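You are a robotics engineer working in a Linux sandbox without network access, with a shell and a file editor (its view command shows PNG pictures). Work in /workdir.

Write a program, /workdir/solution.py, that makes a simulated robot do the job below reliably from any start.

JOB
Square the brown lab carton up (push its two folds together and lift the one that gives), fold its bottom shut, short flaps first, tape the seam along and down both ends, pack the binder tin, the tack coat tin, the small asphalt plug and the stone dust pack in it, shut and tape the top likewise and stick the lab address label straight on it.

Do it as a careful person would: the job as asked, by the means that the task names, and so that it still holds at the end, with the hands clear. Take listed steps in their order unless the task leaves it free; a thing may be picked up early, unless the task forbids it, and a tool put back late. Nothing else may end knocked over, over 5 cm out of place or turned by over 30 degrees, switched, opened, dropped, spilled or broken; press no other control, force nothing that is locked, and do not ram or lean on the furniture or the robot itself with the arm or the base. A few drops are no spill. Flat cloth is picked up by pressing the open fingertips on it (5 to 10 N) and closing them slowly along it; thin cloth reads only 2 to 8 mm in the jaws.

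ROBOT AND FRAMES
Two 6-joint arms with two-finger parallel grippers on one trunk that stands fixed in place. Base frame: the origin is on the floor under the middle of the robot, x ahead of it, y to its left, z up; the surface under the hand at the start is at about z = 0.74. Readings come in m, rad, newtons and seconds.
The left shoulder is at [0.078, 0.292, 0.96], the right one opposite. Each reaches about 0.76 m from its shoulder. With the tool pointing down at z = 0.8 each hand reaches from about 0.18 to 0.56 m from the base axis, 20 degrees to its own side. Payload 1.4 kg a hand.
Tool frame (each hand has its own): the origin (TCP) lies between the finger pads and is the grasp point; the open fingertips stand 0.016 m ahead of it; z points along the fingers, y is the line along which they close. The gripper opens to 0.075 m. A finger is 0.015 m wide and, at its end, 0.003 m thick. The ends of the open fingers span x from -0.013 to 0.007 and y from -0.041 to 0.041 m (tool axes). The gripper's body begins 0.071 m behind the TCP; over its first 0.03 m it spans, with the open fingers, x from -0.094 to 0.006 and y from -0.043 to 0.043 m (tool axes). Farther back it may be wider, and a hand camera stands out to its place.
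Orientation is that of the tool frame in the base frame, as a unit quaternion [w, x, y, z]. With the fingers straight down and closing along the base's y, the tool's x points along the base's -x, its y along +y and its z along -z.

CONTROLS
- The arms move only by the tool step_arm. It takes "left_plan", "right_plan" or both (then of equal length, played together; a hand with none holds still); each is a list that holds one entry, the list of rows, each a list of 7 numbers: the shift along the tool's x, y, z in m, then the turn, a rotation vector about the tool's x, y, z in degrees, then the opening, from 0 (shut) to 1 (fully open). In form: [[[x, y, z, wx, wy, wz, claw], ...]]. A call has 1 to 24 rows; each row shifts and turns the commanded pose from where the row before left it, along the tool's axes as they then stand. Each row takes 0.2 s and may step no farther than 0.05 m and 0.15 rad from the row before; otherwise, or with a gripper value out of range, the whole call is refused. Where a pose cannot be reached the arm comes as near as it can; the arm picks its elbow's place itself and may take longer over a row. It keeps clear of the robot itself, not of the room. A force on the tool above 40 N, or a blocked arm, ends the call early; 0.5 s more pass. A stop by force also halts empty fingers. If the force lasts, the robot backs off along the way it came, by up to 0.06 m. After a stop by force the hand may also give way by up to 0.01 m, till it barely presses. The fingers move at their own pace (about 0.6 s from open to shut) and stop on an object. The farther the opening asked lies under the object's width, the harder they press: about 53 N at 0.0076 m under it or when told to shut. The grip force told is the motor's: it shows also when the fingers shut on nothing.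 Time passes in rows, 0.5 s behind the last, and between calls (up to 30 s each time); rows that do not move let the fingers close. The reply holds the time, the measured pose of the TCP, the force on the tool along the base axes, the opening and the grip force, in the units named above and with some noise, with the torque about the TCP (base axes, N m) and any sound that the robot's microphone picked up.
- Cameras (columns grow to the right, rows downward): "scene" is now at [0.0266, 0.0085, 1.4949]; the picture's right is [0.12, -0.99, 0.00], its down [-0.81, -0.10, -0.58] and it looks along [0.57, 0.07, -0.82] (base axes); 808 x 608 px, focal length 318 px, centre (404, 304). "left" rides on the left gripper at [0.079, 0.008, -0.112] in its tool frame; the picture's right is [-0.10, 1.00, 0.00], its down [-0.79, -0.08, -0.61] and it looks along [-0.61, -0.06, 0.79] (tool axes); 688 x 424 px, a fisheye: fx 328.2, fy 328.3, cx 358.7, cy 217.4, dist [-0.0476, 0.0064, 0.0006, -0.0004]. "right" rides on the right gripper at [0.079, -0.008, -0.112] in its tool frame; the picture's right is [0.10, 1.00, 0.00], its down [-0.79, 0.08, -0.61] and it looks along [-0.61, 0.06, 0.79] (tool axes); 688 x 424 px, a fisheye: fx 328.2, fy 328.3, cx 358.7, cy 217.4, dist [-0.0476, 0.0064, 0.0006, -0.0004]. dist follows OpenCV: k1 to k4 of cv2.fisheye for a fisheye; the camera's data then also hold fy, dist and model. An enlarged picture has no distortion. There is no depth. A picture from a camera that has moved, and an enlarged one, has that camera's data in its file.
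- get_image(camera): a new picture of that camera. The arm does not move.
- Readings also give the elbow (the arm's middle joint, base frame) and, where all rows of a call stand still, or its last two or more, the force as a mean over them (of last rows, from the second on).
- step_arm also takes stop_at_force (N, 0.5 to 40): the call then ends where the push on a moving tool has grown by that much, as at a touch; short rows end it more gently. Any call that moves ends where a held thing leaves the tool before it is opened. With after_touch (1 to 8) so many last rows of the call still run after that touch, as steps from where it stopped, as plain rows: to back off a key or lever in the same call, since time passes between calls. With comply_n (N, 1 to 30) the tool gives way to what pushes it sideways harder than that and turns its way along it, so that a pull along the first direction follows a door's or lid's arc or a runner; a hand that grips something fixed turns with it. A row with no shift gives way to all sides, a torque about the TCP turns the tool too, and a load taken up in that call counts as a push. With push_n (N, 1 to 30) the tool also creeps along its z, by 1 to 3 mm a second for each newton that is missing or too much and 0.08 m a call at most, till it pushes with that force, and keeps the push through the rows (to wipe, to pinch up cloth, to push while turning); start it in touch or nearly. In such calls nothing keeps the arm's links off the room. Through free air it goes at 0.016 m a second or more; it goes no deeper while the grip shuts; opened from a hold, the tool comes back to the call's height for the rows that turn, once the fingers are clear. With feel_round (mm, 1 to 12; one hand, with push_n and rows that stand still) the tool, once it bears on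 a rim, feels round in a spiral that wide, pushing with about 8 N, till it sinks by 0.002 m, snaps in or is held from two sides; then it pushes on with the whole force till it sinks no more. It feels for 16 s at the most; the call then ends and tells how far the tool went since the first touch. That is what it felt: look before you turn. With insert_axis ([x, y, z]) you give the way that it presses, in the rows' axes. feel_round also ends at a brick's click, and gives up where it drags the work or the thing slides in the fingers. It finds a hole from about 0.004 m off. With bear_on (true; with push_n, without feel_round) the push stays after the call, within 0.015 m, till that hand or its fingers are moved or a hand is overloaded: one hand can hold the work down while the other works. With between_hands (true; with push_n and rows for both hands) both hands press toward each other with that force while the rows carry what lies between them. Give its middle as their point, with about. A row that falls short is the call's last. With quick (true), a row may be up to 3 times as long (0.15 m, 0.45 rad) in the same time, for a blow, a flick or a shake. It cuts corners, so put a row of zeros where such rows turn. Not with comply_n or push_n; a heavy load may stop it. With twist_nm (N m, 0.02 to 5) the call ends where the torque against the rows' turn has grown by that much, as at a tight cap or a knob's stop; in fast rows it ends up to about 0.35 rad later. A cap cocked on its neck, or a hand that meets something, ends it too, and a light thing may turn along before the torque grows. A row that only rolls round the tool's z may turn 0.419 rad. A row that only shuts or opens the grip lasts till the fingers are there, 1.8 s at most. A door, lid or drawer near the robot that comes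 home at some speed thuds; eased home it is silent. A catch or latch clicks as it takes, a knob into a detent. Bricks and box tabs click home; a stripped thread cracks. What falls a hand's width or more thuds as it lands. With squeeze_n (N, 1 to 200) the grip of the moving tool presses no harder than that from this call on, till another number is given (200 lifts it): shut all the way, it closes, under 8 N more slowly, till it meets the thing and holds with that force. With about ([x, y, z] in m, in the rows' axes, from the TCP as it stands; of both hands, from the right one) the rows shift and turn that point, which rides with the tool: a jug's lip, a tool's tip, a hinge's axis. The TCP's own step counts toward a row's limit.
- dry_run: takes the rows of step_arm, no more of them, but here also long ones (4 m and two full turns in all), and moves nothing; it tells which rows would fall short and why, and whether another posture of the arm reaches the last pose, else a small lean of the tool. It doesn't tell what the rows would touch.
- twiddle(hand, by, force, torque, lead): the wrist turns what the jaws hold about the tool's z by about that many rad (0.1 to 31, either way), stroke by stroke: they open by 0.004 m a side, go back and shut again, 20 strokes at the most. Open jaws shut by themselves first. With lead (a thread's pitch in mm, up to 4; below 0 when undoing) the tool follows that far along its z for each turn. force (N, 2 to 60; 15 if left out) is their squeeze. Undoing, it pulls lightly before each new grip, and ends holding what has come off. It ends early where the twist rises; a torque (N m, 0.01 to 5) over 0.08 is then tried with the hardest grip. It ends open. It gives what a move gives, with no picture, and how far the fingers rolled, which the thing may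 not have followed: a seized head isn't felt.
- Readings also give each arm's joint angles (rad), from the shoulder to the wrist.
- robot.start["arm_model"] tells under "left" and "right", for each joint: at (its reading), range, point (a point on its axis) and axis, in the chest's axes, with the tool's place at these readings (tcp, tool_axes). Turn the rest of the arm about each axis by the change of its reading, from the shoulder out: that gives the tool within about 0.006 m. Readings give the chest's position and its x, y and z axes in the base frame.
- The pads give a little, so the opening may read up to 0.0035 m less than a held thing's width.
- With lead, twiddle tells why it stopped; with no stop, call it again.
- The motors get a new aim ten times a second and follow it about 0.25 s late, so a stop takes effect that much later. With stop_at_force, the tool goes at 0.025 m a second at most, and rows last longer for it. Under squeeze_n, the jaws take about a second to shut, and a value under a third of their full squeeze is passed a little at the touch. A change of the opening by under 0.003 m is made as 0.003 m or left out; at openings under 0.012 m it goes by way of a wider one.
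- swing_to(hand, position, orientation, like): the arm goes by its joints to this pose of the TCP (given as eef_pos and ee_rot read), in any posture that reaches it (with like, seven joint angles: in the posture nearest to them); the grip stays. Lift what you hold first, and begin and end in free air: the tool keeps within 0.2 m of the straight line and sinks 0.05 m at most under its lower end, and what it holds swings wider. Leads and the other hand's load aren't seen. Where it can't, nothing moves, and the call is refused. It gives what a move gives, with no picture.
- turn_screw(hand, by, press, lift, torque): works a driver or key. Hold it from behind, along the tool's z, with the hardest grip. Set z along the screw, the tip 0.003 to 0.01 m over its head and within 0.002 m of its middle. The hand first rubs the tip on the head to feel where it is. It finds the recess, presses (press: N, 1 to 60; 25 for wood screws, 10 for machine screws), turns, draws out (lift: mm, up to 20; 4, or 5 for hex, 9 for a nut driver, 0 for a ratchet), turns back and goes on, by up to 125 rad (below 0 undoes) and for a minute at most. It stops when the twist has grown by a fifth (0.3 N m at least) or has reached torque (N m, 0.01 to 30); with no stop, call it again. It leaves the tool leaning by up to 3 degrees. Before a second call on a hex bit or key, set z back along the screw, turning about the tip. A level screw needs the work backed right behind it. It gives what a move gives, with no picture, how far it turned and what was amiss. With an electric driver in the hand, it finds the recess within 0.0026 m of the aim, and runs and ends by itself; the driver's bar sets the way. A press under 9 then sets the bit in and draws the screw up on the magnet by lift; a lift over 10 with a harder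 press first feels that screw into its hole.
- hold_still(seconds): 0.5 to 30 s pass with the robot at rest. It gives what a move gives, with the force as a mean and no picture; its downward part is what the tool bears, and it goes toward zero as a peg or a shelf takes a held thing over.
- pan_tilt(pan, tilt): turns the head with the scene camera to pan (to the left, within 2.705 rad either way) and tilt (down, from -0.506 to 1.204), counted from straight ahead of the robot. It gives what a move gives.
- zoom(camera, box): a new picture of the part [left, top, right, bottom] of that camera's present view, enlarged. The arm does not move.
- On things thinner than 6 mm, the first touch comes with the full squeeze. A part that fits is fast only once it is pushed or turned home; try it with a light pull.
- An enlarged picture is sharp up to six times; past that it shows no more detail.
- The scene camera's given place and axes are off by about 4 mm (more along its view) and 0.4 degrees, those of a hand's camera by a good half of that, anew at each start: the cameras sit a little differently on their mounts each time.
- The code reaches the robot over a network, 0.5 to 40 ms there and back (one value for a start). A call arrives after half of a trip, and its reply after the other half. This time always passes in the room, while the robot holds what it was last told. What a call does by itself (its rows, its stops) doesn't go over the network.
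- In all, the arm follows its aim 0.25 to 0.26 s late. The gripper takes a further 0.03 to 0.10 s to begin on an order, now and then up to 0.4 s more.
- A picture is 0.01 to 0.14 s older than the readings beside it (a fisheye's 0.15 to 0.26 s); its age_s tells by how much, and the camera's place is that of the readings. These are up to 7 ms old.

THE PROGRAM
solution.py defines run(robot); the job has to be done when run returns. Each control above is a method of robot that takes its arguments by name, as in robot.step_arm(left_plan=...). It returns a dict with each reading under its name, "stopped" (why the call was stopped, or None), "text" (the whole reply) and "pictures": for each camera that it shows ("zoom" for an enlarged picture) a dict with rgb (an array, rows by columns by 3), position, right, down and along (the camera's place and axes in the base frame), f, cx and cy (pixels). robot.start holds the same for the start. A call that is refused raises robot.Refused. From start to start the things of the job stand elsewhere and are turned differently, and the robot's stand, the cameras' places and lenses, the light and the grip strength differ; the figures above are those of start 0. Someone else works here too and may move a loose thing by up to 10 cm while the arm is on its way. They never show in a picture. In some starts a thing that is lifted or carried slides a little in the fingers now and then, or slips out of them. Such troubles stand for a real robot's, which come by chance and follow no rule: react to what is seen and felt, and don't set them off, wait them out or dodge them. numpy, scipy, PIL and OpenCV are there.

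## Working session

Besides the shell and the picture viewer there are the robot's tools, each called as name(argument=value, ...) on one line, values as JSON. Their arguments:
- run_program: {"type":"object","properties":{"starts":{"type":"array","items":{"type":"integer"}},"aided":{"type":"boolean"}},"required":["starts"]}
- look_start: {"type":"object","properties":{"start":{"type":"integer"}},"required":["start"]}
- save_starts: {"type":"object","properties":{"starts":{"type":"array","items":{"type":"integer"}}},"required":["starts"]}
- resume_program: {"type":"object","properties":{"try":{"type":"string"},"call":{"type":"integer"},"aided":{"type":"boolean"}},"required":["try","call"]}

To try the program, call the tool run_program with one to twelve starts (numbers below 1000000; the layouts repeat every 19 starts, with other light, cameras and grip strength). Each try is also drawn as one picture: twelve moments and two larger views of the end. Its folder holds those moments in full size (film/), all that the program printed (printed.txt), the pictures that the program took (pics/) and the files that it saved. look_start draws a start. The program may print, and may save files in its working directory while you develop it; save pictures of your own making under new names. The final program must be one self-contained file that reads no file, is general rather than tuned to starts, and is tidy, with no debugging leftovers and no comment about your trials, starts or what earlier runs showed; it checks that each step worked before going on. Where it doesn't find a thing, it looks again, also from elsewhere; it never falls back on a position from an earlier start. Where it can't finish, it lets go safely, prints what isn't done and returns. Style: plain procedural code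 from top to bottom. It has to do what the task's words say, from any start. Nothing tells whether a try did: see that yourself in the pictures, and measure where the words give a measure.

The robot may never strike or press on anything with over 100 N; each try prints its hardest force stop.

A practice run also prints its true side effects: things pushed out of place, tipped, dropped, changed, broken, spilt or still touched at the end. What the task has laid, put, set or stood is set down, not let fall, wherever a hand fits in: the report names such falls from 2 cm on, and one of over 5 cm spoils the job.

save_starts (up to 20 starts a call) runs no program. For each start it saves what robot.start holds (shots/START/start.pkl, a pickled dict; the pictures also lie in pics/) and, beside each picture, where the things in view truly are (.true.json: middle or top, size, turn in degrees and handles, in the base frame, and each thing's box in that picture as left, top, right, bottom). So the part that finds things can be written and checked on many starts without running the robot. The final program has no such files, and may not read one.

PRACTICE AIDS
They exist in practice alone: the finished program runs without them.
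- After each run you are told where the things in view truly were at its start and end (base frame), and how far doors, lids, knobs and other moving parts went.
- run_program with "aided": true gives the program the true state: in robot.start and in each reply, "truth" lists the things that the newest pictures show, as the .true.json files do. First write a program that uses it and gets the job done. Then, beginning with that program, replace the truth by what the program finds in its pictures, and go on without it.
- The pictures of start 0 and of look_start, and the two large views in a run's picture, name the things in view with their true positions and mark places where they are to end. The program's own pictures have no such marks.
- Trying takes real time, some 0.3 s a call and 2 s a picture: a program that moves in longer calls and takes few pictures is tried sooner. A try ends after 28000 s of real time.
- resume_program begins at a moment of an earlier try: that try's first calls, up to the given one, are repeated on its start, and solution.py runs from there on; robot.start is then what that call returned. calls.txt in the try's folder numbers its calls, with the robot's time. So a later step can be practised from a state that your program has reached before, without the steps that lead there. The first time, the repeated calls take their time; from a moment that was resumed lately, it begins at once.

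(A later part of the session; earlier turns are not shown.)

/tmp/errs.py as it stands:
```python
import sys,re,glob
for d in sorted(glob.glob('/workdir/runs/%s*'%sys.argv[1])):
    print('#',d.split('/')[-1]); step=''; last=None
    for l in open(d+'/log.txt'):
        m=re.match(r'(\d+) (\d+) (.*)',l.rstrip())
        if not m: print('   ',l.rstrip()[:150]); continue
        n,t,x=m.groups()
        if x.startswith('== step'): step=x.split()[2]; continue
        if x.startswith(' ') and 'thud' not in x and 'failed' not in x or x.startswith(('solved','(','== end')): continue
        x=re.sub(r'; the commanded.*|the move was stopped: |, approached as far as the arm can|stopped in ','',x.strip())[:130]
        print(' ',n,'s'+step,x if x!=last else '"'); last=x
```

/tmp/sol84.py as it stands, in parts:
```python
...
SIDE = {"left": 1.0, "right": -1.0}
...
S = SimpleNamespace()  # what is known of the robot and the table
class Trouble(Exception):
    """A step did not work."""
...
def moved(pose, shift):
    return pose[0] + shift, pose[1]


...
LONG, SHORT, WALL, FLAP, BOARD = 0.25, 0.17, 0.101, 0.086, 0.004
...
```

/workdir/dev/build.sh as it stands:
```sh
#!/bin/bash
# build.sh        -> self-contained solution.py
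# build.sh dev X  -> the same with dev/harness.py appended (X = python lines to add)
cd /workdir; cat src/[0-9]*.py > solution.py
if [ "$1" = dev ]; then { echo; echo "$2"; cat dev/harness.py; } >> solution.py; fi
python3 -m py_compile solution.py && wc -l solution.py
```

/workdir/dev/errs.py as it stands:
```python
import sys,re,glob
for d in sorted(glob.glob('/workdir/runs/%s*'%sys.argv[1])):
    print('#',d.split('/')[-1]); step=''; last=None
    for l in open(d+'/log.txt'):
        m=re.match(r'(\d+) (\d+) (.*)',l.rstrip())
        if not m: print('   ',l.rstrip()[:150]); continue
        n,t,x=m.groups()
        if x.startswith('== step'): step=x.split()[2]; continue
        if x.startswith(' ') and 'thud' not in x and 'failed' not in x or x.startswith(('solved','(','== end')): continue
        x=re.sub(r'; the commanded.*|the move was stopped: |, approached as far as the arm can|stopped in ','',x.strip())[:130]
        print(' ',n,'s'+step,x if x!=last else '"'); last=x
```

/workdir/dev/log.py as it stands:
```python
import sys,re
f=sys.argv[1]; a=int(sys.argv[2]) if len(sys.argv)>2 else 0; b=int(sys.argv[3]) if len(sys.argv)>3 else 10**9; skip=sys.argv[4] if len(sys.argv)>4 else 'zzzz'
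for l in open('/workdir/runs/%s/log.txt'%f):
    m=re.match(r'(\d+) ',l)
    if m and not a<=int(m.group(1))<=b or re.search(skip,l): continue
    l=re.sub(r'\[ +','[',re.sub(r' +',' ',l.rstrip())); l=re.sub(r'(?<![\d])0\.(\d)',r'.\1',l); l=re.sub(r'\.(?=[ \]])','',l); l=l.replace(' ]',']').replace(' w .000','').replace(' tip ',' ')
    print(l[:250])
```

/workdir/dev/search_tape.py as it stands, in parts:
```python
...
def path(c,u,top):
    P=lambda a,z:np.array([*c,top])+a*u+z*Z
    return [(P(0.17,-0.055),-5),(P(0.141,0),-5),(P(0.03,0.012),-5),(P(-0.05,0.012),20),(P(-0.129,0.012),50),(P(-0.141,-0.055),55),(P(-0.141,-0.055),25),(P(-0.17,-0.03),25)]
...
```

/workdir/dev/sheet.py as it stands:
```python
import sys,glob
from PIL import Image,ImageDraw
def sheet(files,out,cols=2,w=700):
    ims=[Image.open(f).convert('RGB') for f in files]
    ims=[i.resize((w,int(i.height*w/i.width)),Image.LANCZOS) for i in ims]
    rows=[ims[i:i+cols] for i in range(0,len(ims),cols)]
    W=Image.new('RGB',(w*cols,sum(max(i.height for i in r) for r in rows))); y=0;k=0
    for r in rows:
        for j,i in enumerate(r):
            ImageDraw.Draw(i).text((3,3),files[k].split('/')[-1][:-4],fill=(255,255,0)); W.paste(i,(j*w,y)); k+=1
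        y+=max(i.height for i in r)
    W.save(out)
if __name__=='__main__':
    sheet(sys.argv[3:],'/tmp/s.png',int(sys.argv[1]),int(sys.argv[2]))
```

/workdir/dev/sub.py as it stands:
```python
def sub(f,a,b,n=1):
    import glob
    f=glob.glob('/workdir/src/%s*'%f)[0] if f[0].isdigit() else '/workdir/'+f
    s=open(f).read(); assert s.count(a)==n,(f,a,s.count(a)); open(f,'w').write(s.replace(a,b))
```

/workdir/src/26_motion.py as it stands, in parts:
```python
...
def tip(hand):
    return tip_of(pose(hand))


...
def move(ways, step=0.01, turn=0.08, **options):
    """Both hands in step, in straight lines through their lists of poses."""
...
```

```bash
cd /workdir; python3 dev/errs.py 086
```

```text
# 086_start135
  141 s7 keep_in_reach: row 2 (left hand): the held thing left the tool
  141 s7 withdraw: the small asphalt plug slipped out of the fingers
  677 s20 see_carton failed namespace(numbers=array([  0.41,  -0.15, -90.05,  90.  ]), score=12578.68670117855, share=0.7932915197999102, vi
  677 s20 stick_label: the carton is not seen as it should be
  678 s20 see_carton failed namespace(numbers=array([  0.41,  -0.15, -90.2 ,  90.  ]), score=12636.452742278576, share=0.7953270249200377, v
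  678 s20 stick_label: the carton is not seen as it should be
  679 s20 see_carton failed namespace(numbers=array([  0.41,  -0.15, -90.2 ,  90.  ]), score=12615.966828107834, share=0.7955251072407551, v
  679 s20 stick_label: the carton is not seen as it should be
  680 s20 see_carton failed namespace(numbers=array([  0.41,  -0.15, -90.2 ,  90.  ]), score=12643.908692657948, share=0.7956947776580436, v
  680 s20 stick_label: the carton is not seen as it should be
  681 s20 see_carton failed namespace(numbers=array([  0.41,  -0.15, -90.2 ,  90.  ]), score=12586.79701668024, share=0.793494310886542, vis
  681 s20 stick_label: the carton is not seen as it should be
  682 s20 see_carton failed namespace(numbers=array([  0.41,  -0.15, -90.2 ,  90.  ]), score=12637.705812752247, share=0.7954529810808493, v
  682 s20 stick_label: the carton is not seen as it should be
  682 s20 FAILED stick the label on it
# 086_start136
  674 s20 see_carton failed namespace(numbers=array([  0.41 ,  -0.147, -91.3  ,  90.   ]), score=12541.501783370972, share=0.792957294636089
  674 s20 stick_label: the carton is not seen as it should be
  675 s20 see_carton failed namespace(numbers=array([  0.41 ,  -0.147, -91.3  ,  90.   ]), score=12539.135005056858, share=0.792902008994554
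  675 s20 stick_label: the carton is not seen as it should be
  676 s20 see_carton failed namespace(numbers=array([  0.41 ,  -0.147, -91.3  ,  90.   ]), score=12536.099811792374, share=0.792831109829300
  676 s20 stick_label: the carton is not seen as it should be
  677 s20 see_carton failed namespace(numbers=array([  0.41 ,  -0.147, -91.3  ,  90.   ]), score=12537.73494631052, share=0.7928693049827265
  677 s20 stick_label: the carton is not seen as it should be
  678 s20 see_carton failed namespace(numbers=array([  0.41 ,  -0.147, -91.3  ,  90.   ]), score=12537.33772790432, share=0.7928600263467489
  678 s20 stick_label: the carton is not seen as it should be
  679 s20 see_carton failed namespace(numbers=array([  0.41 ,  -0.147, -91.3  ,  90.   ]), score=12536.92942082882, share=0.7928504886902317
  679 s20 stick_label: the carton is not seen as it should be
  679 s20 FAILED stick the label on it
# 086_start137
  128 s9 square_carton: the fingertips missed the carton's folds
  148 s9 "
  169 s9 "
  190 s9 "
  210 s9 "
  230 s9 "
  233 s9 FAILED square the carton up
# 086_start140
  314 s14 pack: the binder tin was not gripped
  334 s14 pack: there is no room to slide the binder tin
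  338 s14 "
  342 s14 "
  346 s14 "
  350 s14 "
  350 s14 FAILED pack the binder tin
# 086_start141
  631 s19 tape_seam: left hand out of reach: row 17 (row 17: the arm would meet the other arm; short by 0.008 m and 0.017 rad)
  777 s20 see_carton failed namespace(numbers=array([  0.41,  -0.15, -90.55,  90.  ]), score=12502.091319024563, share=0.7916415815765737, v
  777 s20 stick_label: the carton is not seen as it should be
  778 s20 see_carton failed namespace(numbers=array([  0.41,  -0.15, -90.55,  90.  ]), score=12497.267775714397, share=0.791529060737949, vi
  778 s20 stick_label: the carton is not seen as it should be
  779 s20 see_carton failed namespace(numbers=array([  0.41,  -0.15, -90.55,  90.  ]), score=12503.820657908916, share=0.7916819225974834, v
  779 s20 stick_label: the carton is not seen as it should be
  780 s20 see_carton failed namespace(numbers=array([  0.41,  -0.15, -90.55,  90.  ]), score=12505.785861432552, share=0.7917277657327739, v
  780 s20 stick_label: the carton is not seen as it should be
  781 s20 see_carton failed namespace(numbers=array([  0.41,  -0.15, -90.55,  90.  ]), score=12505.35632544756, share=0.7917177457648492, vi
  781 s20 stick_label: the carton is not seen as it should be
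  782 s20 see_carton failed namespace(numbers=array([  0.41,  -0.15, -90.55,  90.  ]), score=12501.55473202467, share=0.791629064384265, vis
  782 s20 stick_label: the carton is not seen as it should be
  782 s20 FAILED stick the label on it
# 086_start143
  334 s14 pack: row 1 (left hand): the held thing left the tool
  334 s14 withdraw: the binder tin slipped out of the fingers
  431 s15 pack: row 7 (right hand): the held thing left the tool
  432 s15 withdraw: the stone dust pack slipped out of the fingers
  628 s19 tape_seam: row 17 (left hand): the arm was blocked (hand on something outside)
  768 s20 see_carton failed namespace(numbers=array([  0.411,  -0.148, -90.2  ,  90.   ]), score=12708.792122125626, share=0.796366590227266
  768 s20 stick_label: the carton is not seen as it should be
  769 s20 see_carton failed namespace(numbers=array([  0.411,  -0.148, -90.2  ,  90.   ]), score=12709.874473929405, share=0.796391830463350
  769 s20 stick_label: the carton is not seen as it should be
  770 s20 see_carton failed namespace(numbers=array([  0.411,  -0.148, -90.2  ,  90.   ]), score=12711.302724659443, share=0.796425136995929
  770 s20 stick_label: the carton is not seen as it should be
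  771 s20 see_carton failed namespace(numbers=array([  0.411,  -0.148, -90.2  ,  90.   ]), score=12709.289117753506, share=0.796378180069808
  771 s20 stick_label: the carton is not seen as it should be
  772 s20 see_carton failed namespace(numbers=array([  0.411,  -0.148, -90.2  ,  90.   ]), score=12709.137991011143, share=0.796374655823215
  772 s20 stick_label: the carton is not seen as it should be
  773 s20 see_carton failed namespace(numbers=array([  0.411,  -0.148, -90.2  ,  90.   ]), score=12710.145678937435, share=0.796398154912024
  773 s20 stick_label: the carton is not seen as it should be
  773 s20 FAILED stick the label on it
# 086_start145
  331 s13 turn_carton: the carton does not stand
  408 s14 pack: the binder tin can't be taken from above
  472 s14 "
  521 s14 pack: a hand is held up
  555 s14 "
  590 s14 "
  626 s14 "
  636 s14 FAILED pack the binder tin
# 086_start146
  373 s14 pack: the binder tin can't be taken from above
  470 s16 pack: the tack coat tin is no longer where it was
  494 s16 pack: the tack coat tin was not found
  518 s16 "
  542 s16 "
  566 s16 "
  590 s16 "
  591 s16 FAILED pack the tack coat tin
# 086_start148
  230 s12 tape_seam: row 3 (right hand): the arm was blocked
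  434 s15 pack: row 2 (right hand): the arm was blocked (hand on something outside)
  435 s15 withdraw: no free way was found for the arm
  472 s15 pack: row 2 (right hand): the arm was blocked (forearm on something outside)
  642 s17 pack: row 1 (right hand): the force on the tool passed its limit at 40 N (the readings are from after the stop)
  646 s17 withdraw: row 5 (right hand): the force on the tool passed its limit at 40 N (the readings are from after the stop)
  650 s17 "
  654 s17 withdraw: row 6 (right hand): the force on the tool passed its limit at 40 N (the readings are from after the stop)
  664 s17 pack: the small asphalt plug is no longer where it was
  676 s17 withdraw: row 5 (right hand): the force on the tool passed its limit at 40 N (the readings are from after the stop)
  680 s17 "
  684 s17 withdraw: row 4 (right hand): the force on the tool passed its limit at 40 N (the readings are from after the stop)
  867 s20 see_carton failed namespace(numbers=array([  0.39 ,  -0.165, -95.   ,  90.   ]), score=9208.354160130024, share=0.7162600789133402
  867 s20 stick_label: the carton is not seen as it should be
  868 s20 see_carton failed namespace(numbers=array([  0.39 ,  -0.164, -95.3  ,  90.   ]), score=9196.361543774605, share=0.7169260165064538
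  868 s20 stick_label: the carton is not seen as it should be
  869 s20 see_carton failed namespace(numbers=array([  0.39 ,  -0.165, -95.   ,  90.   ]), score=9198.27764338255, share=0.7159017379443843,
  869 s20 stick_label: the carton is not seen as it should be
  870 s20 see_carton failed namespace(numbers=array([  0.39 ,  -0.165, -95.   ,  90.   ]), score=9178.317460536957, share=0.7145368954358599
  870 s20 stick_label: the carton is not seen as it should be
  871 s20 see_carton failed namespace(numbers=array([  0.39 ,  -0.164, -95.3  ,  90.   ]), score=9208.115505158901, share=0.7171725354990307
  871 s20 stick_label: the carton is not seen as it should be
  872 s20 see_carton failed namespace(numbers=array([  0.39 ,  -0.164, -95.3  ,  90.   ]), score=9201.327495992184, share=0.7159936031923048
  872 s20 stick_label: the carton is not seen as it should be
  872 s20 FAILED stick the label on it
# 086_start149
  137 s9 square_carton: the fingertips missed the carton's folds
  685 s20 see_carton failed namespace(numbers=array([  0.411,  -0.152, -91.5  ,  90.   ]), score=12685.169864833355, share=0.797062663688664
  685 s20 stick_label: the carton is not seen as it should be
  686 s20 see_carton failed namespace(numbers=array([  0.411,  -0.152, -91.5  ,  90.   ]), score=12687.733567714691, share=0.797080958314945
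  686 s20 stick_label: the carton is not seen as it should be
  687 s20 see_carton failed namespace(numbers=array([  0.41,  -0.15, -91.05,  90.  ]), score=12628.143508732319, share=0.7946232912307479, v
  687 s20 stick_label: the carton is not seen as it should be
  688 s20 see_carton failed namespace(numbers=array([  0.41,  -0.15, -91.05,  90.  ]), score=12627.471962094307, share=0.7946076235848609, v
  688 s20 stick_label: the carton is not seen as it should be
  689 s20 see_carton failed namespace(numbers=array([  0.41,  -0.15, -91.05,  90.  ]), score=12625.060663998127, share=0.7945513663384379, v
  689 s20 stick_label: the carton is not seen as it should be
  690 s20 see_carton failed namespace(numbers=array([  0.41,  -0.15, -91.05,  90.  ]), score=12627.441156864166, share=0.7946069048776111, v
  690 s20 stick_label: the carton is not seen as it should be
  690 s20 FAILED stick the label on it
# 086_start150
  357 s14 pack: the binder tin can't be taken from above
  418 s14 "
  771 s20 stick_label: the label stayed on its feeder
  804 s20 "
  837 s20 "
  897 s20 see_carton failed namespace(numbers=array([  0.409,  -0.145, -90.75 ,  90.   ]), score=12599.842008173466, share=0.794498925022753
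  897 s20 stick_label: the carton is not seen as it should be
  898 s20 see_carton failed namespace(numbers=array([  0.409,  -0.145, -90.75 ,  90.   ]), score=12596.172340154648, share=0.794344355287064
  898 s20 stick_label: the carton is not seen as it should be
  899 s20 see_carton failed namespace(numbers=array([  0.409,  -0.145, -90.75 ,  90.   ]), score=12596.159992933273, share=0.794412864457116
  899 s20 stick_label: the carton is not seen as it should be
  899 s20 FAILED stick the label on it
# 086_start151
  358 s14 pack: row 1 (right hand): the force on the tool passed its limit at 40 N (the readings are from after the stop)
  686 s20 see_carton failed namespace(numbers=array([  0.409,  -0.149, -90.   ,  90.   ]), score=12594.930379331112, share=0.793820985847317
  686 s20 stick_label: the carton is not seen as it should be
  687 s20 see_carton failed namespace(numbers=array([  0.41 ,  -0.149, -90.15 ,  90.   ]), score=12538.703739583492, share=0.792632182122467
  687 s20 stick_label: the carton is not seen as it should be
  688 s20 see_carton failed namespace(numbers=array([  0.409,  -0.149, -90.   ,  90.   ]), score=12596.231464862823, share=0.793851338236896
  688 s20 stick_label: the carton is not seen as it should be
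  689 s20 see_carton failed namespace(numbers=array([  0.409,  -0.149, -90.   ,  90.   ]), score=12596.94335269928, share=0.7938679455209089
  689 s20 stick_label: the carton is not seen as it should be
  690 s20 see_carton failed namespace(numbers=array([  0.41 ,  -0.149, -90.15 ,  90.   ]), score=12536.244544267654, share=0.792574788654491
  690 s20 stick_label: the carton is not seen as it should be
  691 s20 see_carton failed namespace(numbers=array([  0.409,  -0.149, -90.   ,  90.   ]), score=12598.447990238667, share=0.793903046475963
  691 s20 stick_label: the carton is not seen as it should be
  691 s20 FAILED stick the label on it
```

```bash
cd /workdir; cat dev/errs.py; sed -i 's/^for \(.*\) in open(\(.*\)):$/for \1 in [x for x in open(\2) if "see_carton failed" not in x]:/' dev/errs.py; cat src/65_squaring.py; python3 dev/log.py 086_start137 100 135 | cut -c1-250
```

```text
import sys,re,glob
for d in sorted(glob.glob('/workdir/runs/%s*'%sys.argv[1])):
    print('#',d.split('/')[-1]); step=''; last=None
    for l in open(d+'/log.txt'):
        m=re.match(r'(\d+) (\d+) (.*)',l.rstrip())
        if not m: print('   ',l.rstrip()[:150]); continue
        n,t,x=m.groups()
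        if x.startswith('== step'): step=x.split()[2]; continue
        if x.startswith(' ') and 'thud' not in x and 'failed' not in x or x.startswith(('solved','(','== end')): continue
        x=re.sub(r'; the commanded.*|the move was stopped: |, approached as far as the arm can|stopped in ','',x.strip())[:130]
        print(' ',n,'s'+step,x if x!=last else '"'); last=x
# ---------------------------------------------------------------- squaring the carton

def frame(carton=None):
    carton = carton or S.things["carton"]
    return carton_centre(carton), toward(carton.yaw), toward(carton.yaw + 90)


def fold_poses(carton, back=0.0):
    """Shut fingertips at the two folds of the lying carton, which is how it is pushed open."""
    centre, u, v = frame(carton)
    corner = (LONG / 2 + BOARD + SHORT / 2 * cos(carton.fold) + back) * u
    steep, upright = ramp(carton.fold, 55, 85), tool(carton.yaw + 90)
    low, high = TABLE + 0.006 + 0.007 * steep, TABLE + 0.005 + SHORT * sin(carton.fold) - 0.007 * steep
    return {"left": tip_at(level(centre - corner, low), rot(v, -40 - 18 * ramp(carton.fold, 88, 115)) @ upright, -0.003 * Y),
            "right": tip_at(level(centre + corner, high), rot(v, 30) @ upright, 0.003 * Y)}


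def drag_flat_carton():
    """Slide the flat carton, with a fingertip of each hand on it, to where both folds can be reached."""
    def measures(place):
        yield spacing("carton", place)
        world = obstacles(["carton", "table"])
        yield from (room(hand, pose, world, 0) for hand, pose in fold_poses(place, 0.02).items())

    for _ in range(4):
        survey()
        carton = see_carton()
        front = max(0.31, S.table[0] + 0.11)
        place = choose([changed(carton, at=np.array([front + dx, y]), yaw=-90.0) for dx, y in
                        product((0, 0.02, -0.015), (-0.1, -0.12, -0.08, -0.14, -0.16, -0.18, -0.06, -0.04))], measures, "open the carton", 0.02)
        if apart(carton.at, place.at) < 0.02 and abs(carton.yaw - place.yaw) < 5:
            return
        ways = [[changed(carton, at=carton.at + (place.at - carton.at) * s ** np.array([a, b]), yaw=carton.yaw + (place.yaw - carton.yaw) * s ** c)
                 for s in np.linspace(0, 1, 9)] for a, b, c in product((1, 0.5, 2), repeat=3)]
        way, _ = roomiest(ways, lambda way: (spacing("carton", stop) for stop in way[1:]), min(0.012, spacing("carton", carton)))

        def tips(stop, height):
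            return {hand: tip_at(level(stop.at, TABLE + height) - 0.11 * side * toward(stop.yaw),
                                 tool(stop.yaw + 90 - 25 * side, 20 * ramp(stop.at[0], 0.3, 0.45)))
                    for hand, side in SIDE.items()}

        travel(tips(carton, 0.05), 0.0)
        if apart(see_carton().at, carton.at) > 0.02:
            continue
        move(together(tips(carton, 0.03), tips(carton, 0.004)), 0.005)
        move(together(*(tips(stop, 0.004) for stop in way)))
        for _ in range(3):
            move({hand: [moved(S.aim[hand], level(goal[0] - pose(hand)[0], 0).clip(-0.02, 0.02))] for hand, goal in tips(place, 0).items()})
        move(together(tips(note("carton", place), 0.012), tips(place, 0.06)), 0.015)
    raise Trouble("the flat carton would not slide")


def break_folds(carton):
    """Push the two folds of the flat carton together and lift the right one until it gives."""
    _, u, _ = frame(carton)
    outside = fold_poses(carton, 0.015)
    travel({hand: moved(pose, 0.04 * Z) for hand, pose in outside.items()}, 0.0)
    if apart(see_carton().at, carton.at) > 0.01:
        raise Trouble("the carton has been moved")
    move(together({hand: moved(pose, 0.012 * Z) for hand, pose in outside.items()}))
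    move(together({hand: moved(pose, -0.016 * Z) for hand, pose in outside.items()}), 0.003)
    heights = {"left": tip("left")[2] + 0.002, "right": tip("right")[2] + 0.008}
    outside = {hand: moved(pose, (heights[hand] - tip_of(pose)[2]) * Z) for hand, pose in outside.items()}
    move(together({hand: moved(pose, 0.003 * Z) for hand, pose in outside.items()}))
    settle(outside)
    for _ in range(6):
        move({hand: [moved(S.aim[hand], 0.0045 * side * u + 0.7 * (heights[hand] - tip(hand)[2]) * Z)] for hand, side in SIDE.items()})
    held = {hand: (tip(hand) - 0.016 * outside[hand][1][:, 2], outside[hand][1]) for hand in SIDE}
    span = np.linalg.norm(tip("right") - tip("left"))
    if abs(span - LONG - SHORT - 0.008) > 0.012:
        raise Trouble("the fingertips missed the carton's folds")
    for force, up in ((4, 0), (8, 0), (10, 0.015), (10, 0.035), (14, 0.035), (17, 0.035), (20, 0.035), (23, 0.035)):
        poses = {"left": held["left"], "right": moved(held["right"], up * Z)}
        press_between(poses, force)
        if np.linalg.norm(tip("right") - tip("left")) < span - 0.006:
            return held
    raise Trouble("the carton's folds did not give")


def press_between(poses, force):
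    way = unit(tip_of(poses["right"]) - tip_of(poses["left"]))
    move({hand: [pushing(hand, poses[hand], SIDE[hand] * force * way - (hand == "left") * Z)] for hand in SIDE}, 0.008)


def refolded(carton, fold, slide=0.0):
    """The lying carton opened to another angle about its left fold, and slid to the right."""
    along = SHORT / 2 * (cos(fold) - cos(carton.fold)) + slide
    return changed(carton, at=carton.at + along * toward(carton.yaw)[:2], fold=fold)


def bend_open(carton, errors):
    """Lead the upper fold on its arc past square, since the carton springs back. While it stands
    square it is pushed to the right, which gives the left hand room to lean away."""
    least, world = np.clip(refolded(carton, 90).at[1] + 0.09, 0, 0.08), obstacles(["carton", "table"])
    slide = choose(least + np.arange(0, 0.061, 0.015), lambda slide: (
        room(hand, pose, world, 0) for hand, pose in fold_poses(refolded(carton, 119, slide)).items()), "open the carton", 0.022)

    def poses(fold, share, back=0.0):
        nominal = fold_poses(refolded(carton, fold, share * slide), back)
        return {hand: moved(nominal[hand], errors[hand]) for hand in SIDE}

    for fold in (20, 30, 45, 60, 75, 88):
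        if fold > carton.fold:
            press_between(poses(fold, 0), np.interp(fold, (45, 60, 75), (11, 7, 4)))
    for fold in (88, 100, 110, 119):
        press_between(poses(fold, 1), 4)
    wait(12)
    move(together(*(poses(fold, 1) for fold in (108, 96, 84, 74))))
    move(together({hand: moved(pose, 0.02 * Z) for hand, pose in poses(74, 1, 0.035).items()}))
    note("carton", refolded(carton, 76.0, slide))


def lean_over(carton):
    """A fingertip on the upper wall leans the carton over as far as it goes; then it springs back to square."""
    def poses(fold, force, up=0.0, back=0.002):
        leant = refolded(carton, fold)
        point = level(leant.at, TABLE + 2 * BOARD + SHORT * sin(fold) + up) + (SHORT / 2 * cos(fold) + 0.08) * toward(carton.yaw)
        stop = fold_poses(refolded(carton, min(fold, 98)), back)["left"]
        return {"left": moved(stop, ramp(fold, 98, 125) * (0.15 * Z - 0.13 * toward(carton.yaw))),
                "right": pushing("right", tip_at(point, tool(carton.yaw + 90)), -force * Z)}

    travel({hand: moved(pose, 0.015 * Z) for hand, pose in poses(carton.fold, 0, 0.02, 0.03).items()}, 0.0)
    move(together(poses(carton.fold, 0, 0.004), poses(carton.fold, 4)), 0.006)
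    move(together(*(poses(fold, 5) for fold in np.linspace(carton.fold, 137, 9)[1:])), 0.011)
    wait(25)
    move({"right": [poses(fold, 2)["right"] for fold in (130, 120, 110, 100, 90)] + [poses(88, 0, 0.04)["right"]]})
    note("carton", refolded(carton, 90.0))


def square_carton():
    for _ in range(5):
        survey()
        known = S.things["carton"]
        carton = see_carton(known, *(refolded(known, fold) for fold in (FLAT, 30.0, 55.0, 80.0)))
        if carton.fold > 84:
            return
        if carton.fold > 70:
            lean_over(carton)
        elif carton.fold < 25:
            note("carton", refolded(carton, FLAT))
            drag_flat_carton()
            carton = S.things["carton"]
            held, nominal = break_folds(carton), fold_poses(carton)
            bend_open(carton, {hand: held[hand][0] - nominal[hand][0] for hand in SIDE})
        else:
            travel({hand: moved(pose, 0.015 * Z) for hand, pose in fold_poses(carton, 0.03).items()}, 0.0)
            move(together(fold_poses(carton, 0.004)), 0.005)
            bend_open(carton, dict.fromkeys(SIDE, np.zeros(3)))
        park()
        wait(3)
    raise Trouble("the carton does not stay square")


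103 111 carton lying [.327 -.113] -90.3 fold 2.0 share .98 err [2 .2] -.2 wall 2 bot 0,0,0,0 top 0,-,0,-
103 111 choose open the carton (.32 -.12 -90) 31
103 111 == step 5 keep the binder tin within reach cpu 11
105 111 seen scene binder tin err [-.4 -1.4] share .92 vis 1.00
105 111 == step 6 keep the tack coat tin within reach cpu 12
107 111 seen scene tack coat tin err [-.8 1.9] share .95 vis 1.00
107 111 == step 7 keep the small asphalt plug within reach cpu 12
109 111 seen scene small asphalt plug err [-1.5 -.1] share .90 vis 1.00
109 111 == step 8 keep the stone dust pack within reach cpu 13
111 111 seen scene stone dust pack err [-1.1 -2.2] 1.5 share .88 vis .66
111 111 == step 9 square the carton up cpu 14
113 111 carton lying [.327 -.113] -90.2 fold 2.0 share .98 err [2.1 -1.3] -.3 wall 2 bot -,0,0,- top -,-,-,-
115 111 carton lying [.327 -.113] -90.2 fold 2.0 share .98 err [2.1 -1.3] -.3 wall 2 bot -,0,0,- top -,-,-,-
115 111 choose open the carton (.32 -.12 -90) 31
117 119 carton lying [.327 -.113] -90.2 fold 2.0 share .98 err [1.6 .2] -.1 wall 2 bot 0,0,0,0 top 0,-,0,0
128 129 square_carton: the fingertips missed the carton's folds
133 137 carton lying [.326 -.112] -90.3 fold 2.0 share .98 err [2.1 -.4] .0 wall 2 bot 0,-0,0,0 top 0,-,0,-
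135 137 carton lying [.325 -.112] -90.3 fold 2.0 share .98 err [2.2 -1.9] -.5 wall 2 bot -,-0,0,- top -,-,-,-
135 137 choose open the carton (.32 -.12 -90) 31
```

```bash
cd /workdir; grep -h "== step 9" runs/086_start137/log.txt; grep -h "solved\|gauge" runs/086_start137/log.txt runs/086_start149/log.txt | cut -c1-330; dev/build.sh dev "TRACE=('break_folds',); RESUME=('086_start137',9); ONLY=[('sq','sq_once')]
def sq_once():
    survey(); c=see_carton()
    try: break_folds(c)
    except Trouble as e: print(e)
    for cam in ('left','right'): photo(cam)
"
```

```text
111 111 == step 9 square the carton up cpu 14
58 58 solved 20 [ 2.2 -0.1 -5.5 -3.5  8.2 -1.1] (array([ 0.8, -0.7,  0.3,  0.1, -1.3, -1.6]), array([-8.,  1., -2., -4., -1., -1., -2.,  2.,  0.])) (array([-0.4, -0.5, -0.1, -0. ,  2. ,  0.8]), array([-9., -0.,  1.,  4.,  1., -2.,  1., -5., -0.]))
69 62   gauge 0.16 [-12.6   2.5] [[2.0, 2.0], [2.0, -1.0], [-0.0, -1.0], [-1.0, 2.0], [-1.0, -0.0], [-1.0, -2.0]]
57 54 solved 20 [ 0.1  0.4 -2.   1.5  6.1 -1.3] (array([ 0.7, -0.2, -0.6,  1.3, -0.9,  5. ]), array([ 0., -4.,  0., -1.,  3.,  7.,  2., -3., -1.])) (array([-0.3, -0.8, -0.1, -0.5,  0.2,  1.8]), array([ 1.,  3., -2.,  0.,  0., -4., -2.,  1.,  0.]))
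67 60   gauge -0.16 [-3.   0.2] [[0.0, 2.0], [0.0, -2.0], [1.0, -2.0], [0.0, 2.0], [-2.0, 2.0], [-0.0, -2.0]]
253 436   regauge [-0.    0.    0.21] 0.98
262 455   regauge [ 0.004  0.    -1.14 ] 0.96
288 535   regauge [-0.001  0.    -0.72 ] 0.98
568 1020   regauge [-0.    0.   -0.54] 0.99
577 1039   regauge [ 0.003  0.    -2.61 ] 0.98
603 1118   regauge [ 0.001  0.    -0.06 ] 0.99
2288 solution.py
```

resume_program(try="086_start137", call=111, aided=true)

```text
start 137: the program ran to its end; ended at 134 s after 29 calls; force stops 0; side effects: none; picture: runs/087_start137/film.png
truly, at the start (base frame, m): brown lab carton middle [0.41, 0.085, 0.742], turned -90.0 degrees; binder tin middle [0.669, 0.335, 0.758], turned -121.0 degrees; brown lab carton inside top [0.365, 0.085, 0.828], turned -90.0 degrees; tack coat tin middle [0.685, -0.439, 0.758], turned 27.0 degrees; small asphalt plug middle [0.619, 0.047, 0.759], turned 9.0 degrees; stone dust pack middle [0.559, 0.416, 0.757], turned -168.0 degrees; lab address label middle [0.405, 0.33, 0.815], turned -90.0 degrees; brown lab carton back bottom flap middle [0.316, -0.085, 0.752], turned to 0.0 degrees (shut 90.0, open 0.0); brown lab carton back wall middle [0.41, -0.085, 0.752], turned to 178.0 degrees (shut 90.0, open 0.0); brown lab carton front bottom flap middle [0.316, 0.085, 0.742], turned to 0.0 degrees (shut 90.0, open 0.0); brown lab carton left bottom flap middle [0.32, 0.125, 0.749], turned to 0.0 degrees (shut 90.0, open 0.0); brown lab carton left wall middle [0.41, 0.125, 0.749], turned to 2.0 degrees (shut 90.0, open 0.0); brown lab carton back top flap middle [0.504, -0.085, 0.752], turned to 0.0 degrees (shut 90.0, open 0.0); label feeder middle [0.431, 0.33,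 0.777], turned -90.0 degrees; brown lab carton front top flap middle [0.504, 0.085, 0.742], turned to 0.0 degrees (shut 90.0, open 0.0); red tape gun middle [0.416, -0.321, 0.769], turned 10.0 degrees
truly, at the end (base frame, m): brown lab carton middle [0.338, -0.03, 0.742], turned -90.0 degrees; binder tin middle [0.669, 0.335, 0.758], turned -121.0 degrees; brown lab carton inside top [0.293, -0.03, 0.828], turned -90.0 degrees; tack coat tin middle [0.685, -0.439, 0.758], turned 27.0 degrees; small asphalt plug middle [0.619, 0.047, 0.759], turned 9.0 degrees; stone dust pack middle [0.559, 0.416, 0.757], turned -168.0 degrees; lab address label middle [0.405, 0.33, 0.815], turned -90.0 degrees; red tape gun middle [0.267, -0.631, 0.769], turned 20.0 degrees; label feeder middle [0.431, 0.33, 0.777], turned -90.0 degrees; brown lab carton right bottom flap middle [0.247, -0.24, 0.745], turned to 0.0 degrees (shut 90.0, open 0.0); brown lab carton right wall middle [0.337, -0.24, 0.745], turned to 2.0 degrees (shut 90.0, open 0.0); brown lab carton back bottom flap middle [0.243, -0.199, 0.752], turned to 0.0 degrees (shut 90.0, open 0.0)
truly, parts that move: brown lab carton back bottom flap turns from 90 (shut) to 0 (open) degrees: 0 at the start, 0 to 0 on the way, 0 at the end; brown lab carton back wall turns from 90 (shut) to 0 (open) degrees: 178 at the start, 178 to 178 on the way, 178 at the end; brown lab carton front bottom flap turns from 90 (shut) to 0 (open) degrees: 0 at the start, 0 to 0 on the way, 0 at the end; brown lab carton left bottom flap turns from 90 (shut) to 0 (open) degrees: 0 at the start, 0 to 0 on the way, 0 at the end; brown lab carton left wall turns from 90 (shut) to 0 (open) degrees: 2 at the start, 2 to 2 on the way, 2 at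 the end; brown lab carton back top flap turns from 90 (shut) to 0 (open) degrees: 0 at the start, 0 to 0 on the way, 0 at the end; brown lab carton front top flap turns from 90 (shut) to 0 (open) degrees: 0 at the start, 0 to 0 on the way, 0 at the end; brown lab carton left top flap turns from 90 (shut) to 0 (open) degrees: 0 at the start, 0 to 0 on the way, 0 at the end
```

```bash
cd /workdir; ls -d runs/087*; python3 dev/log.py $(basename runs/087*) 100 200 | cut -c1-250; python3 dev/sheet.py 2 700 $(ls runs/087*/pics/*_{left,right}.png | tail -4)
```

```text
runs/087_start137
111 113 == step 50 sq cpu 1
113 113 carton lying [.327 -.113] -90.2 fold 2.0 share .98 wall - bot -,-,0,- top -,-,-,-
115 118 carton lying [.327 -.113] -90.2 fold 2.0 share .98 err [1.6 -.3] -.3 wall 2 bot 0,-,0,0 top 0,-,0,0
117 119 break_ 1441 l [.33 .119 .758] off [2 1 2] F [3 1 0] r [.327 -.347 .764] off [1 -2 2] F [1 -1 2] | [.325 -.113 .747] -89.8 wall 2 bot 0,-,0,0 top 0,-,0,0
119 121 break_ 1442 l [.328 .119 .739] off [1 2 11] F [-2 3 7] r [.327 -.347 .741] off [1 -1 7] F [-2 -0 5] | [.325 -.113 .747] -89.8 wall 2 bot 0,-,0,0 top 0,-,0,0
121 122 break_ 1445 l [.327 .119 .744] off [-0 2 0] F [4 1 -3] r [.326 -.345 .75] off [-1 -0 -2] F [1 -2 -1] | [.325 -.113 .747] -89.8 wall 2 bot 0,-,0,0 top 0,-,0,0
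123 123 break_ 1446 l [.327 .117 .741] off [-1 1 1] F [3 0 -1] r [.326 -.345 .75] off [-1 -0 -1] F [1 -1 -0] | [.325 -.113 .747] -89.8 wall 2 bot 0,-,0,0 top 0,-,0,0
125 124 break_ 1448 l [.327 .113 .741] off [-0 1 1] F [0 0 0] r [.326 -.341 .749] off [-1 -1 -1] F [1 -2 -1] | [.325 -.113 .747] -89.8 wall 2 bot 0,-,0,0 top 0,-,0,0
127 124 break_ 1448 l [.327 .108 .741] off [-0 1 2] F [1 1 -1] r [.325 -.337 .748] off [-2 -1 -1] F [1 -1 -2] | [.325 -.113 .747] -89.8 wall 2 bot 0,-,0,0 top 0,-,0,0
129 125 break_ 1448 l [.327 .105 .741] off [-1 2 2] F [-1 1 1] r [.325 -.333 .749] off [-2 -1 -1] F [2 -1 -2] | [.325 -.113 .747] -89.8 wall 2 bot 0,-,0,0 top 0,-,0,0
131 126 break_ 1448 l [.326 .1 .74] off [-1 2 1] F [-0 2 1] r [.326 -.327 .749] off [-1 -0 -1] F [3 -4 0] | [.325 -.113 .747] -89.8 wall 2 bot 0,-,0,0 top 0,-,0,0
133 127 break_ 1448 l [.327 .095 .741] off [-1 1 1] F [-4 1 3] r [.325 -.323 .749] off [-2 -1 -1] F [3 -1 -2] | [.325 -.113 .747] -89.8 wall 2 bot 0,-,0,0 top 0,-,0,0
135 127 break_ 1448 l [.327 .094 .741] off [-1 4 1] F [-1 4 2] r [.328 -.321 .749] off [1 -4 -1] F [3 -3 -1] | [.325 -.113 .747] -89.8 wall 2 bot 0,-,0,0 top 0,-,0,0
135 127 the fingertips missed the carton's folds
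137 127 == end
140 134 (array([.325, -.113, .747]), np.float64(-90.07409413864089), 'wall 2 bot 0,0,0,0 top 0,-,0,-')
```

```bash
cd /workdir; cat > /tmp/e.py <<'EOF'
import sys; sys.path.insert(0,'dev')
from sub import sub
sub('65','''    for _ in range(6):
        move({hand: [moved(S.aim[hand], 0.0045 * side * u + 0.7 * (heights[hand] - tip(hand)[2]) * Z)] for hand, side in SIDE.items()})
    held = {hand: (tip(hand) - 0.016 * outside[hand][1][:, 2], outside[hand][1]) for hand in SIDE}
    span = np.linalg.norm(tip("right") - tip("left"))
    if abs(span - LONG - SHORT - 0.008) > 0.012:
        raise Trouble("the fingertips missed the carton's folds")
''','''    start = (tip("right") - tip("left")) @ u
    for step in range(1, 11):
        move({hand: [moved(S.aim[hand], 0.0045 * side * u + 0.7 * (heights[hand] - tip(hand)[2]) * Z)] for hand, side in SIDE.items()})
        span = (tip("right") - tip("left")) @ u
        if span > start - 0.009 * step + 0.014:
            break
    if abs(span - LONG - SHORT - 0.003) > 0.022:
        raise Trouble("the fingertips missed the carton's folds")
    held = {hand: (tip(hand) - 0.016 * outside[hand][1][:, 2], outside[hand][1]) for hand in SIDE}
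''')
sub('65','''        if np.linalg.norm(tip("right") - tip("left")) < span - 0.006:''','''        if np.linalg.norm(tip("right") - tip("left")) < span - 0.006:''')
EOF
python3 /tmp/e.py; python3 dev/log.py 086_start145 195 345 | cut -c1-200; python3 dev/sheet.py 2 500 runs/086_start145/tail_bottom_{left,right}.png runs/086_start148/tail_*.png
```

```text
195 296 seen scene tack coat tin None share .95 vis .22
196 296 carton on flaps [.394 -.121] -91.1 fold 91.5 share .95 err [3.3 -.9] .8 wall 92 bot -,0,-,-0 top -,0,-,-
196 296 choose put the carton (.39 -.12 -90) 82
204 327 carton on flaps [.394 -.121] -91.0 fold 90.0 share .96 err [3.3 -.5] .8 wall 92 bot 91,87,0,-0 top 1,0,-,-
212 355 carton on flaps [.408 -.121] -89.3 fold 90.0 share .96 err [3.3 1.5] -1.1 wall 88 bot 91,89,0,53 top 1,0,-,1
218 380 == step 12 tape its bottom cpu 24
221 385 seen scene gun err [1.3 5.7] .0 share .98 vis .49
223 385 carton on flaps [.387 -.122] -88.7 fold 90.0 share .92 err [1.8 .2] -.7 wall 88 bot -,89,-,53 top -,0,-,-
223 385 choose put the carton (.41 -.15 -90) 80
223 385 choose carry the carton [(.41 -.15 -90) [0 0]] 19
231 404 seen scene tack coat tin None share .91 vis .38
232 404 carton on flaps [.413 -.147] -92.5 fold 90.0 share .92 err [5.3 2.5] -3.6 wall 89 bot -,88,-,53 top -,-,-,-
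232 404 choose put the carton (.41 -.15 -90) 80
235 410 seen right gun err [-2.5 3.4] .0 share .53 vis .36
242 417 regauge [0 0 3.93] .98
243 419 choose hold the long flaps [[.416 -.067 .943] z[-.03 -.64 -.77]] 206
249 431 carton on flaps [.411 -.145] -89.9 fold 90.0 share .96 err [2.2 5.4] -1.0 wall 89 bot 90,90,90,89 top 1,-,-,0
249 431 choose tape the left wall [98 0 -.012 -20] 29
249 431 choose tape the seam .02 105
251 436 regauge [.002 0 3.42] .97
277 516 regauge [.002 0 6.15] .97
287 534 carton on flaps [.428 -.138] -96.0 fold 90.0 share .93 err [2.7 -.6] .9 wall 90 bot -,87,-,53 top -,0,-,-
294 547 == step 13 turn it over cpu 29
296 547 seen scene gun err [-.5 9] -6.0 share .98 vis .54
297 547 carton on flaps [.428 -.138] -95.7 fold 90.0 share .93 err [3.2 -.6] 1.2 wall 90 bot -,87,-,53 top -,0,-,-
297 547 choose carry the carton [(.39 -.12 -90) [0 0]] 14
307 575 carton lying [.387 -.12] -88.8 fold 90.0 share .96 err [2.2 .5] 1.0 wall 90 bot 89,87,45,52 top 1,0,-,1
307 575 choose carry the carton [(.39 -.12 -90) [-.022 .03]] 11
316 602 carton lying [.394 -.124] -90.6 fold 90.0 share .98 err [-10.7 -2.5] -1.1 wall 91 bot 88,88,52,60 top 1,0,-,1
316 602 choose carry the carton [(.37 -.08 -90) [-.0 .03]] 20
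325 628 carton on flaps [.382 -.08] -87.2 fold 90.0 share .96 err [15.8 -1] 3.0 wall 90 bot 88,87,52,- top 2,1,1,-
325 628 choose carry the carton [(.39 -.12 -90) [0 0]] 14
331 650 turn_carton: the carton does not stand
335 657 carton lying [.39 -.124] -89.7 fold 90.0 share .92 err [52.3 -1.5] .5 wall 90 bot 88,87,52,51 top 1,1,1,-
335 657 choose carry the carton [(.39 -.12 -90) [-.022 .03]] 11
344 684 carton upright [.386 -.121] -89.1 fold 90.0 share .94 err [-45.7 -1.5] .4 wall 90 bot 88,87,51,51 top 1,1,1,1
344 684 == step 14 pack the binder tin cpu 36
```

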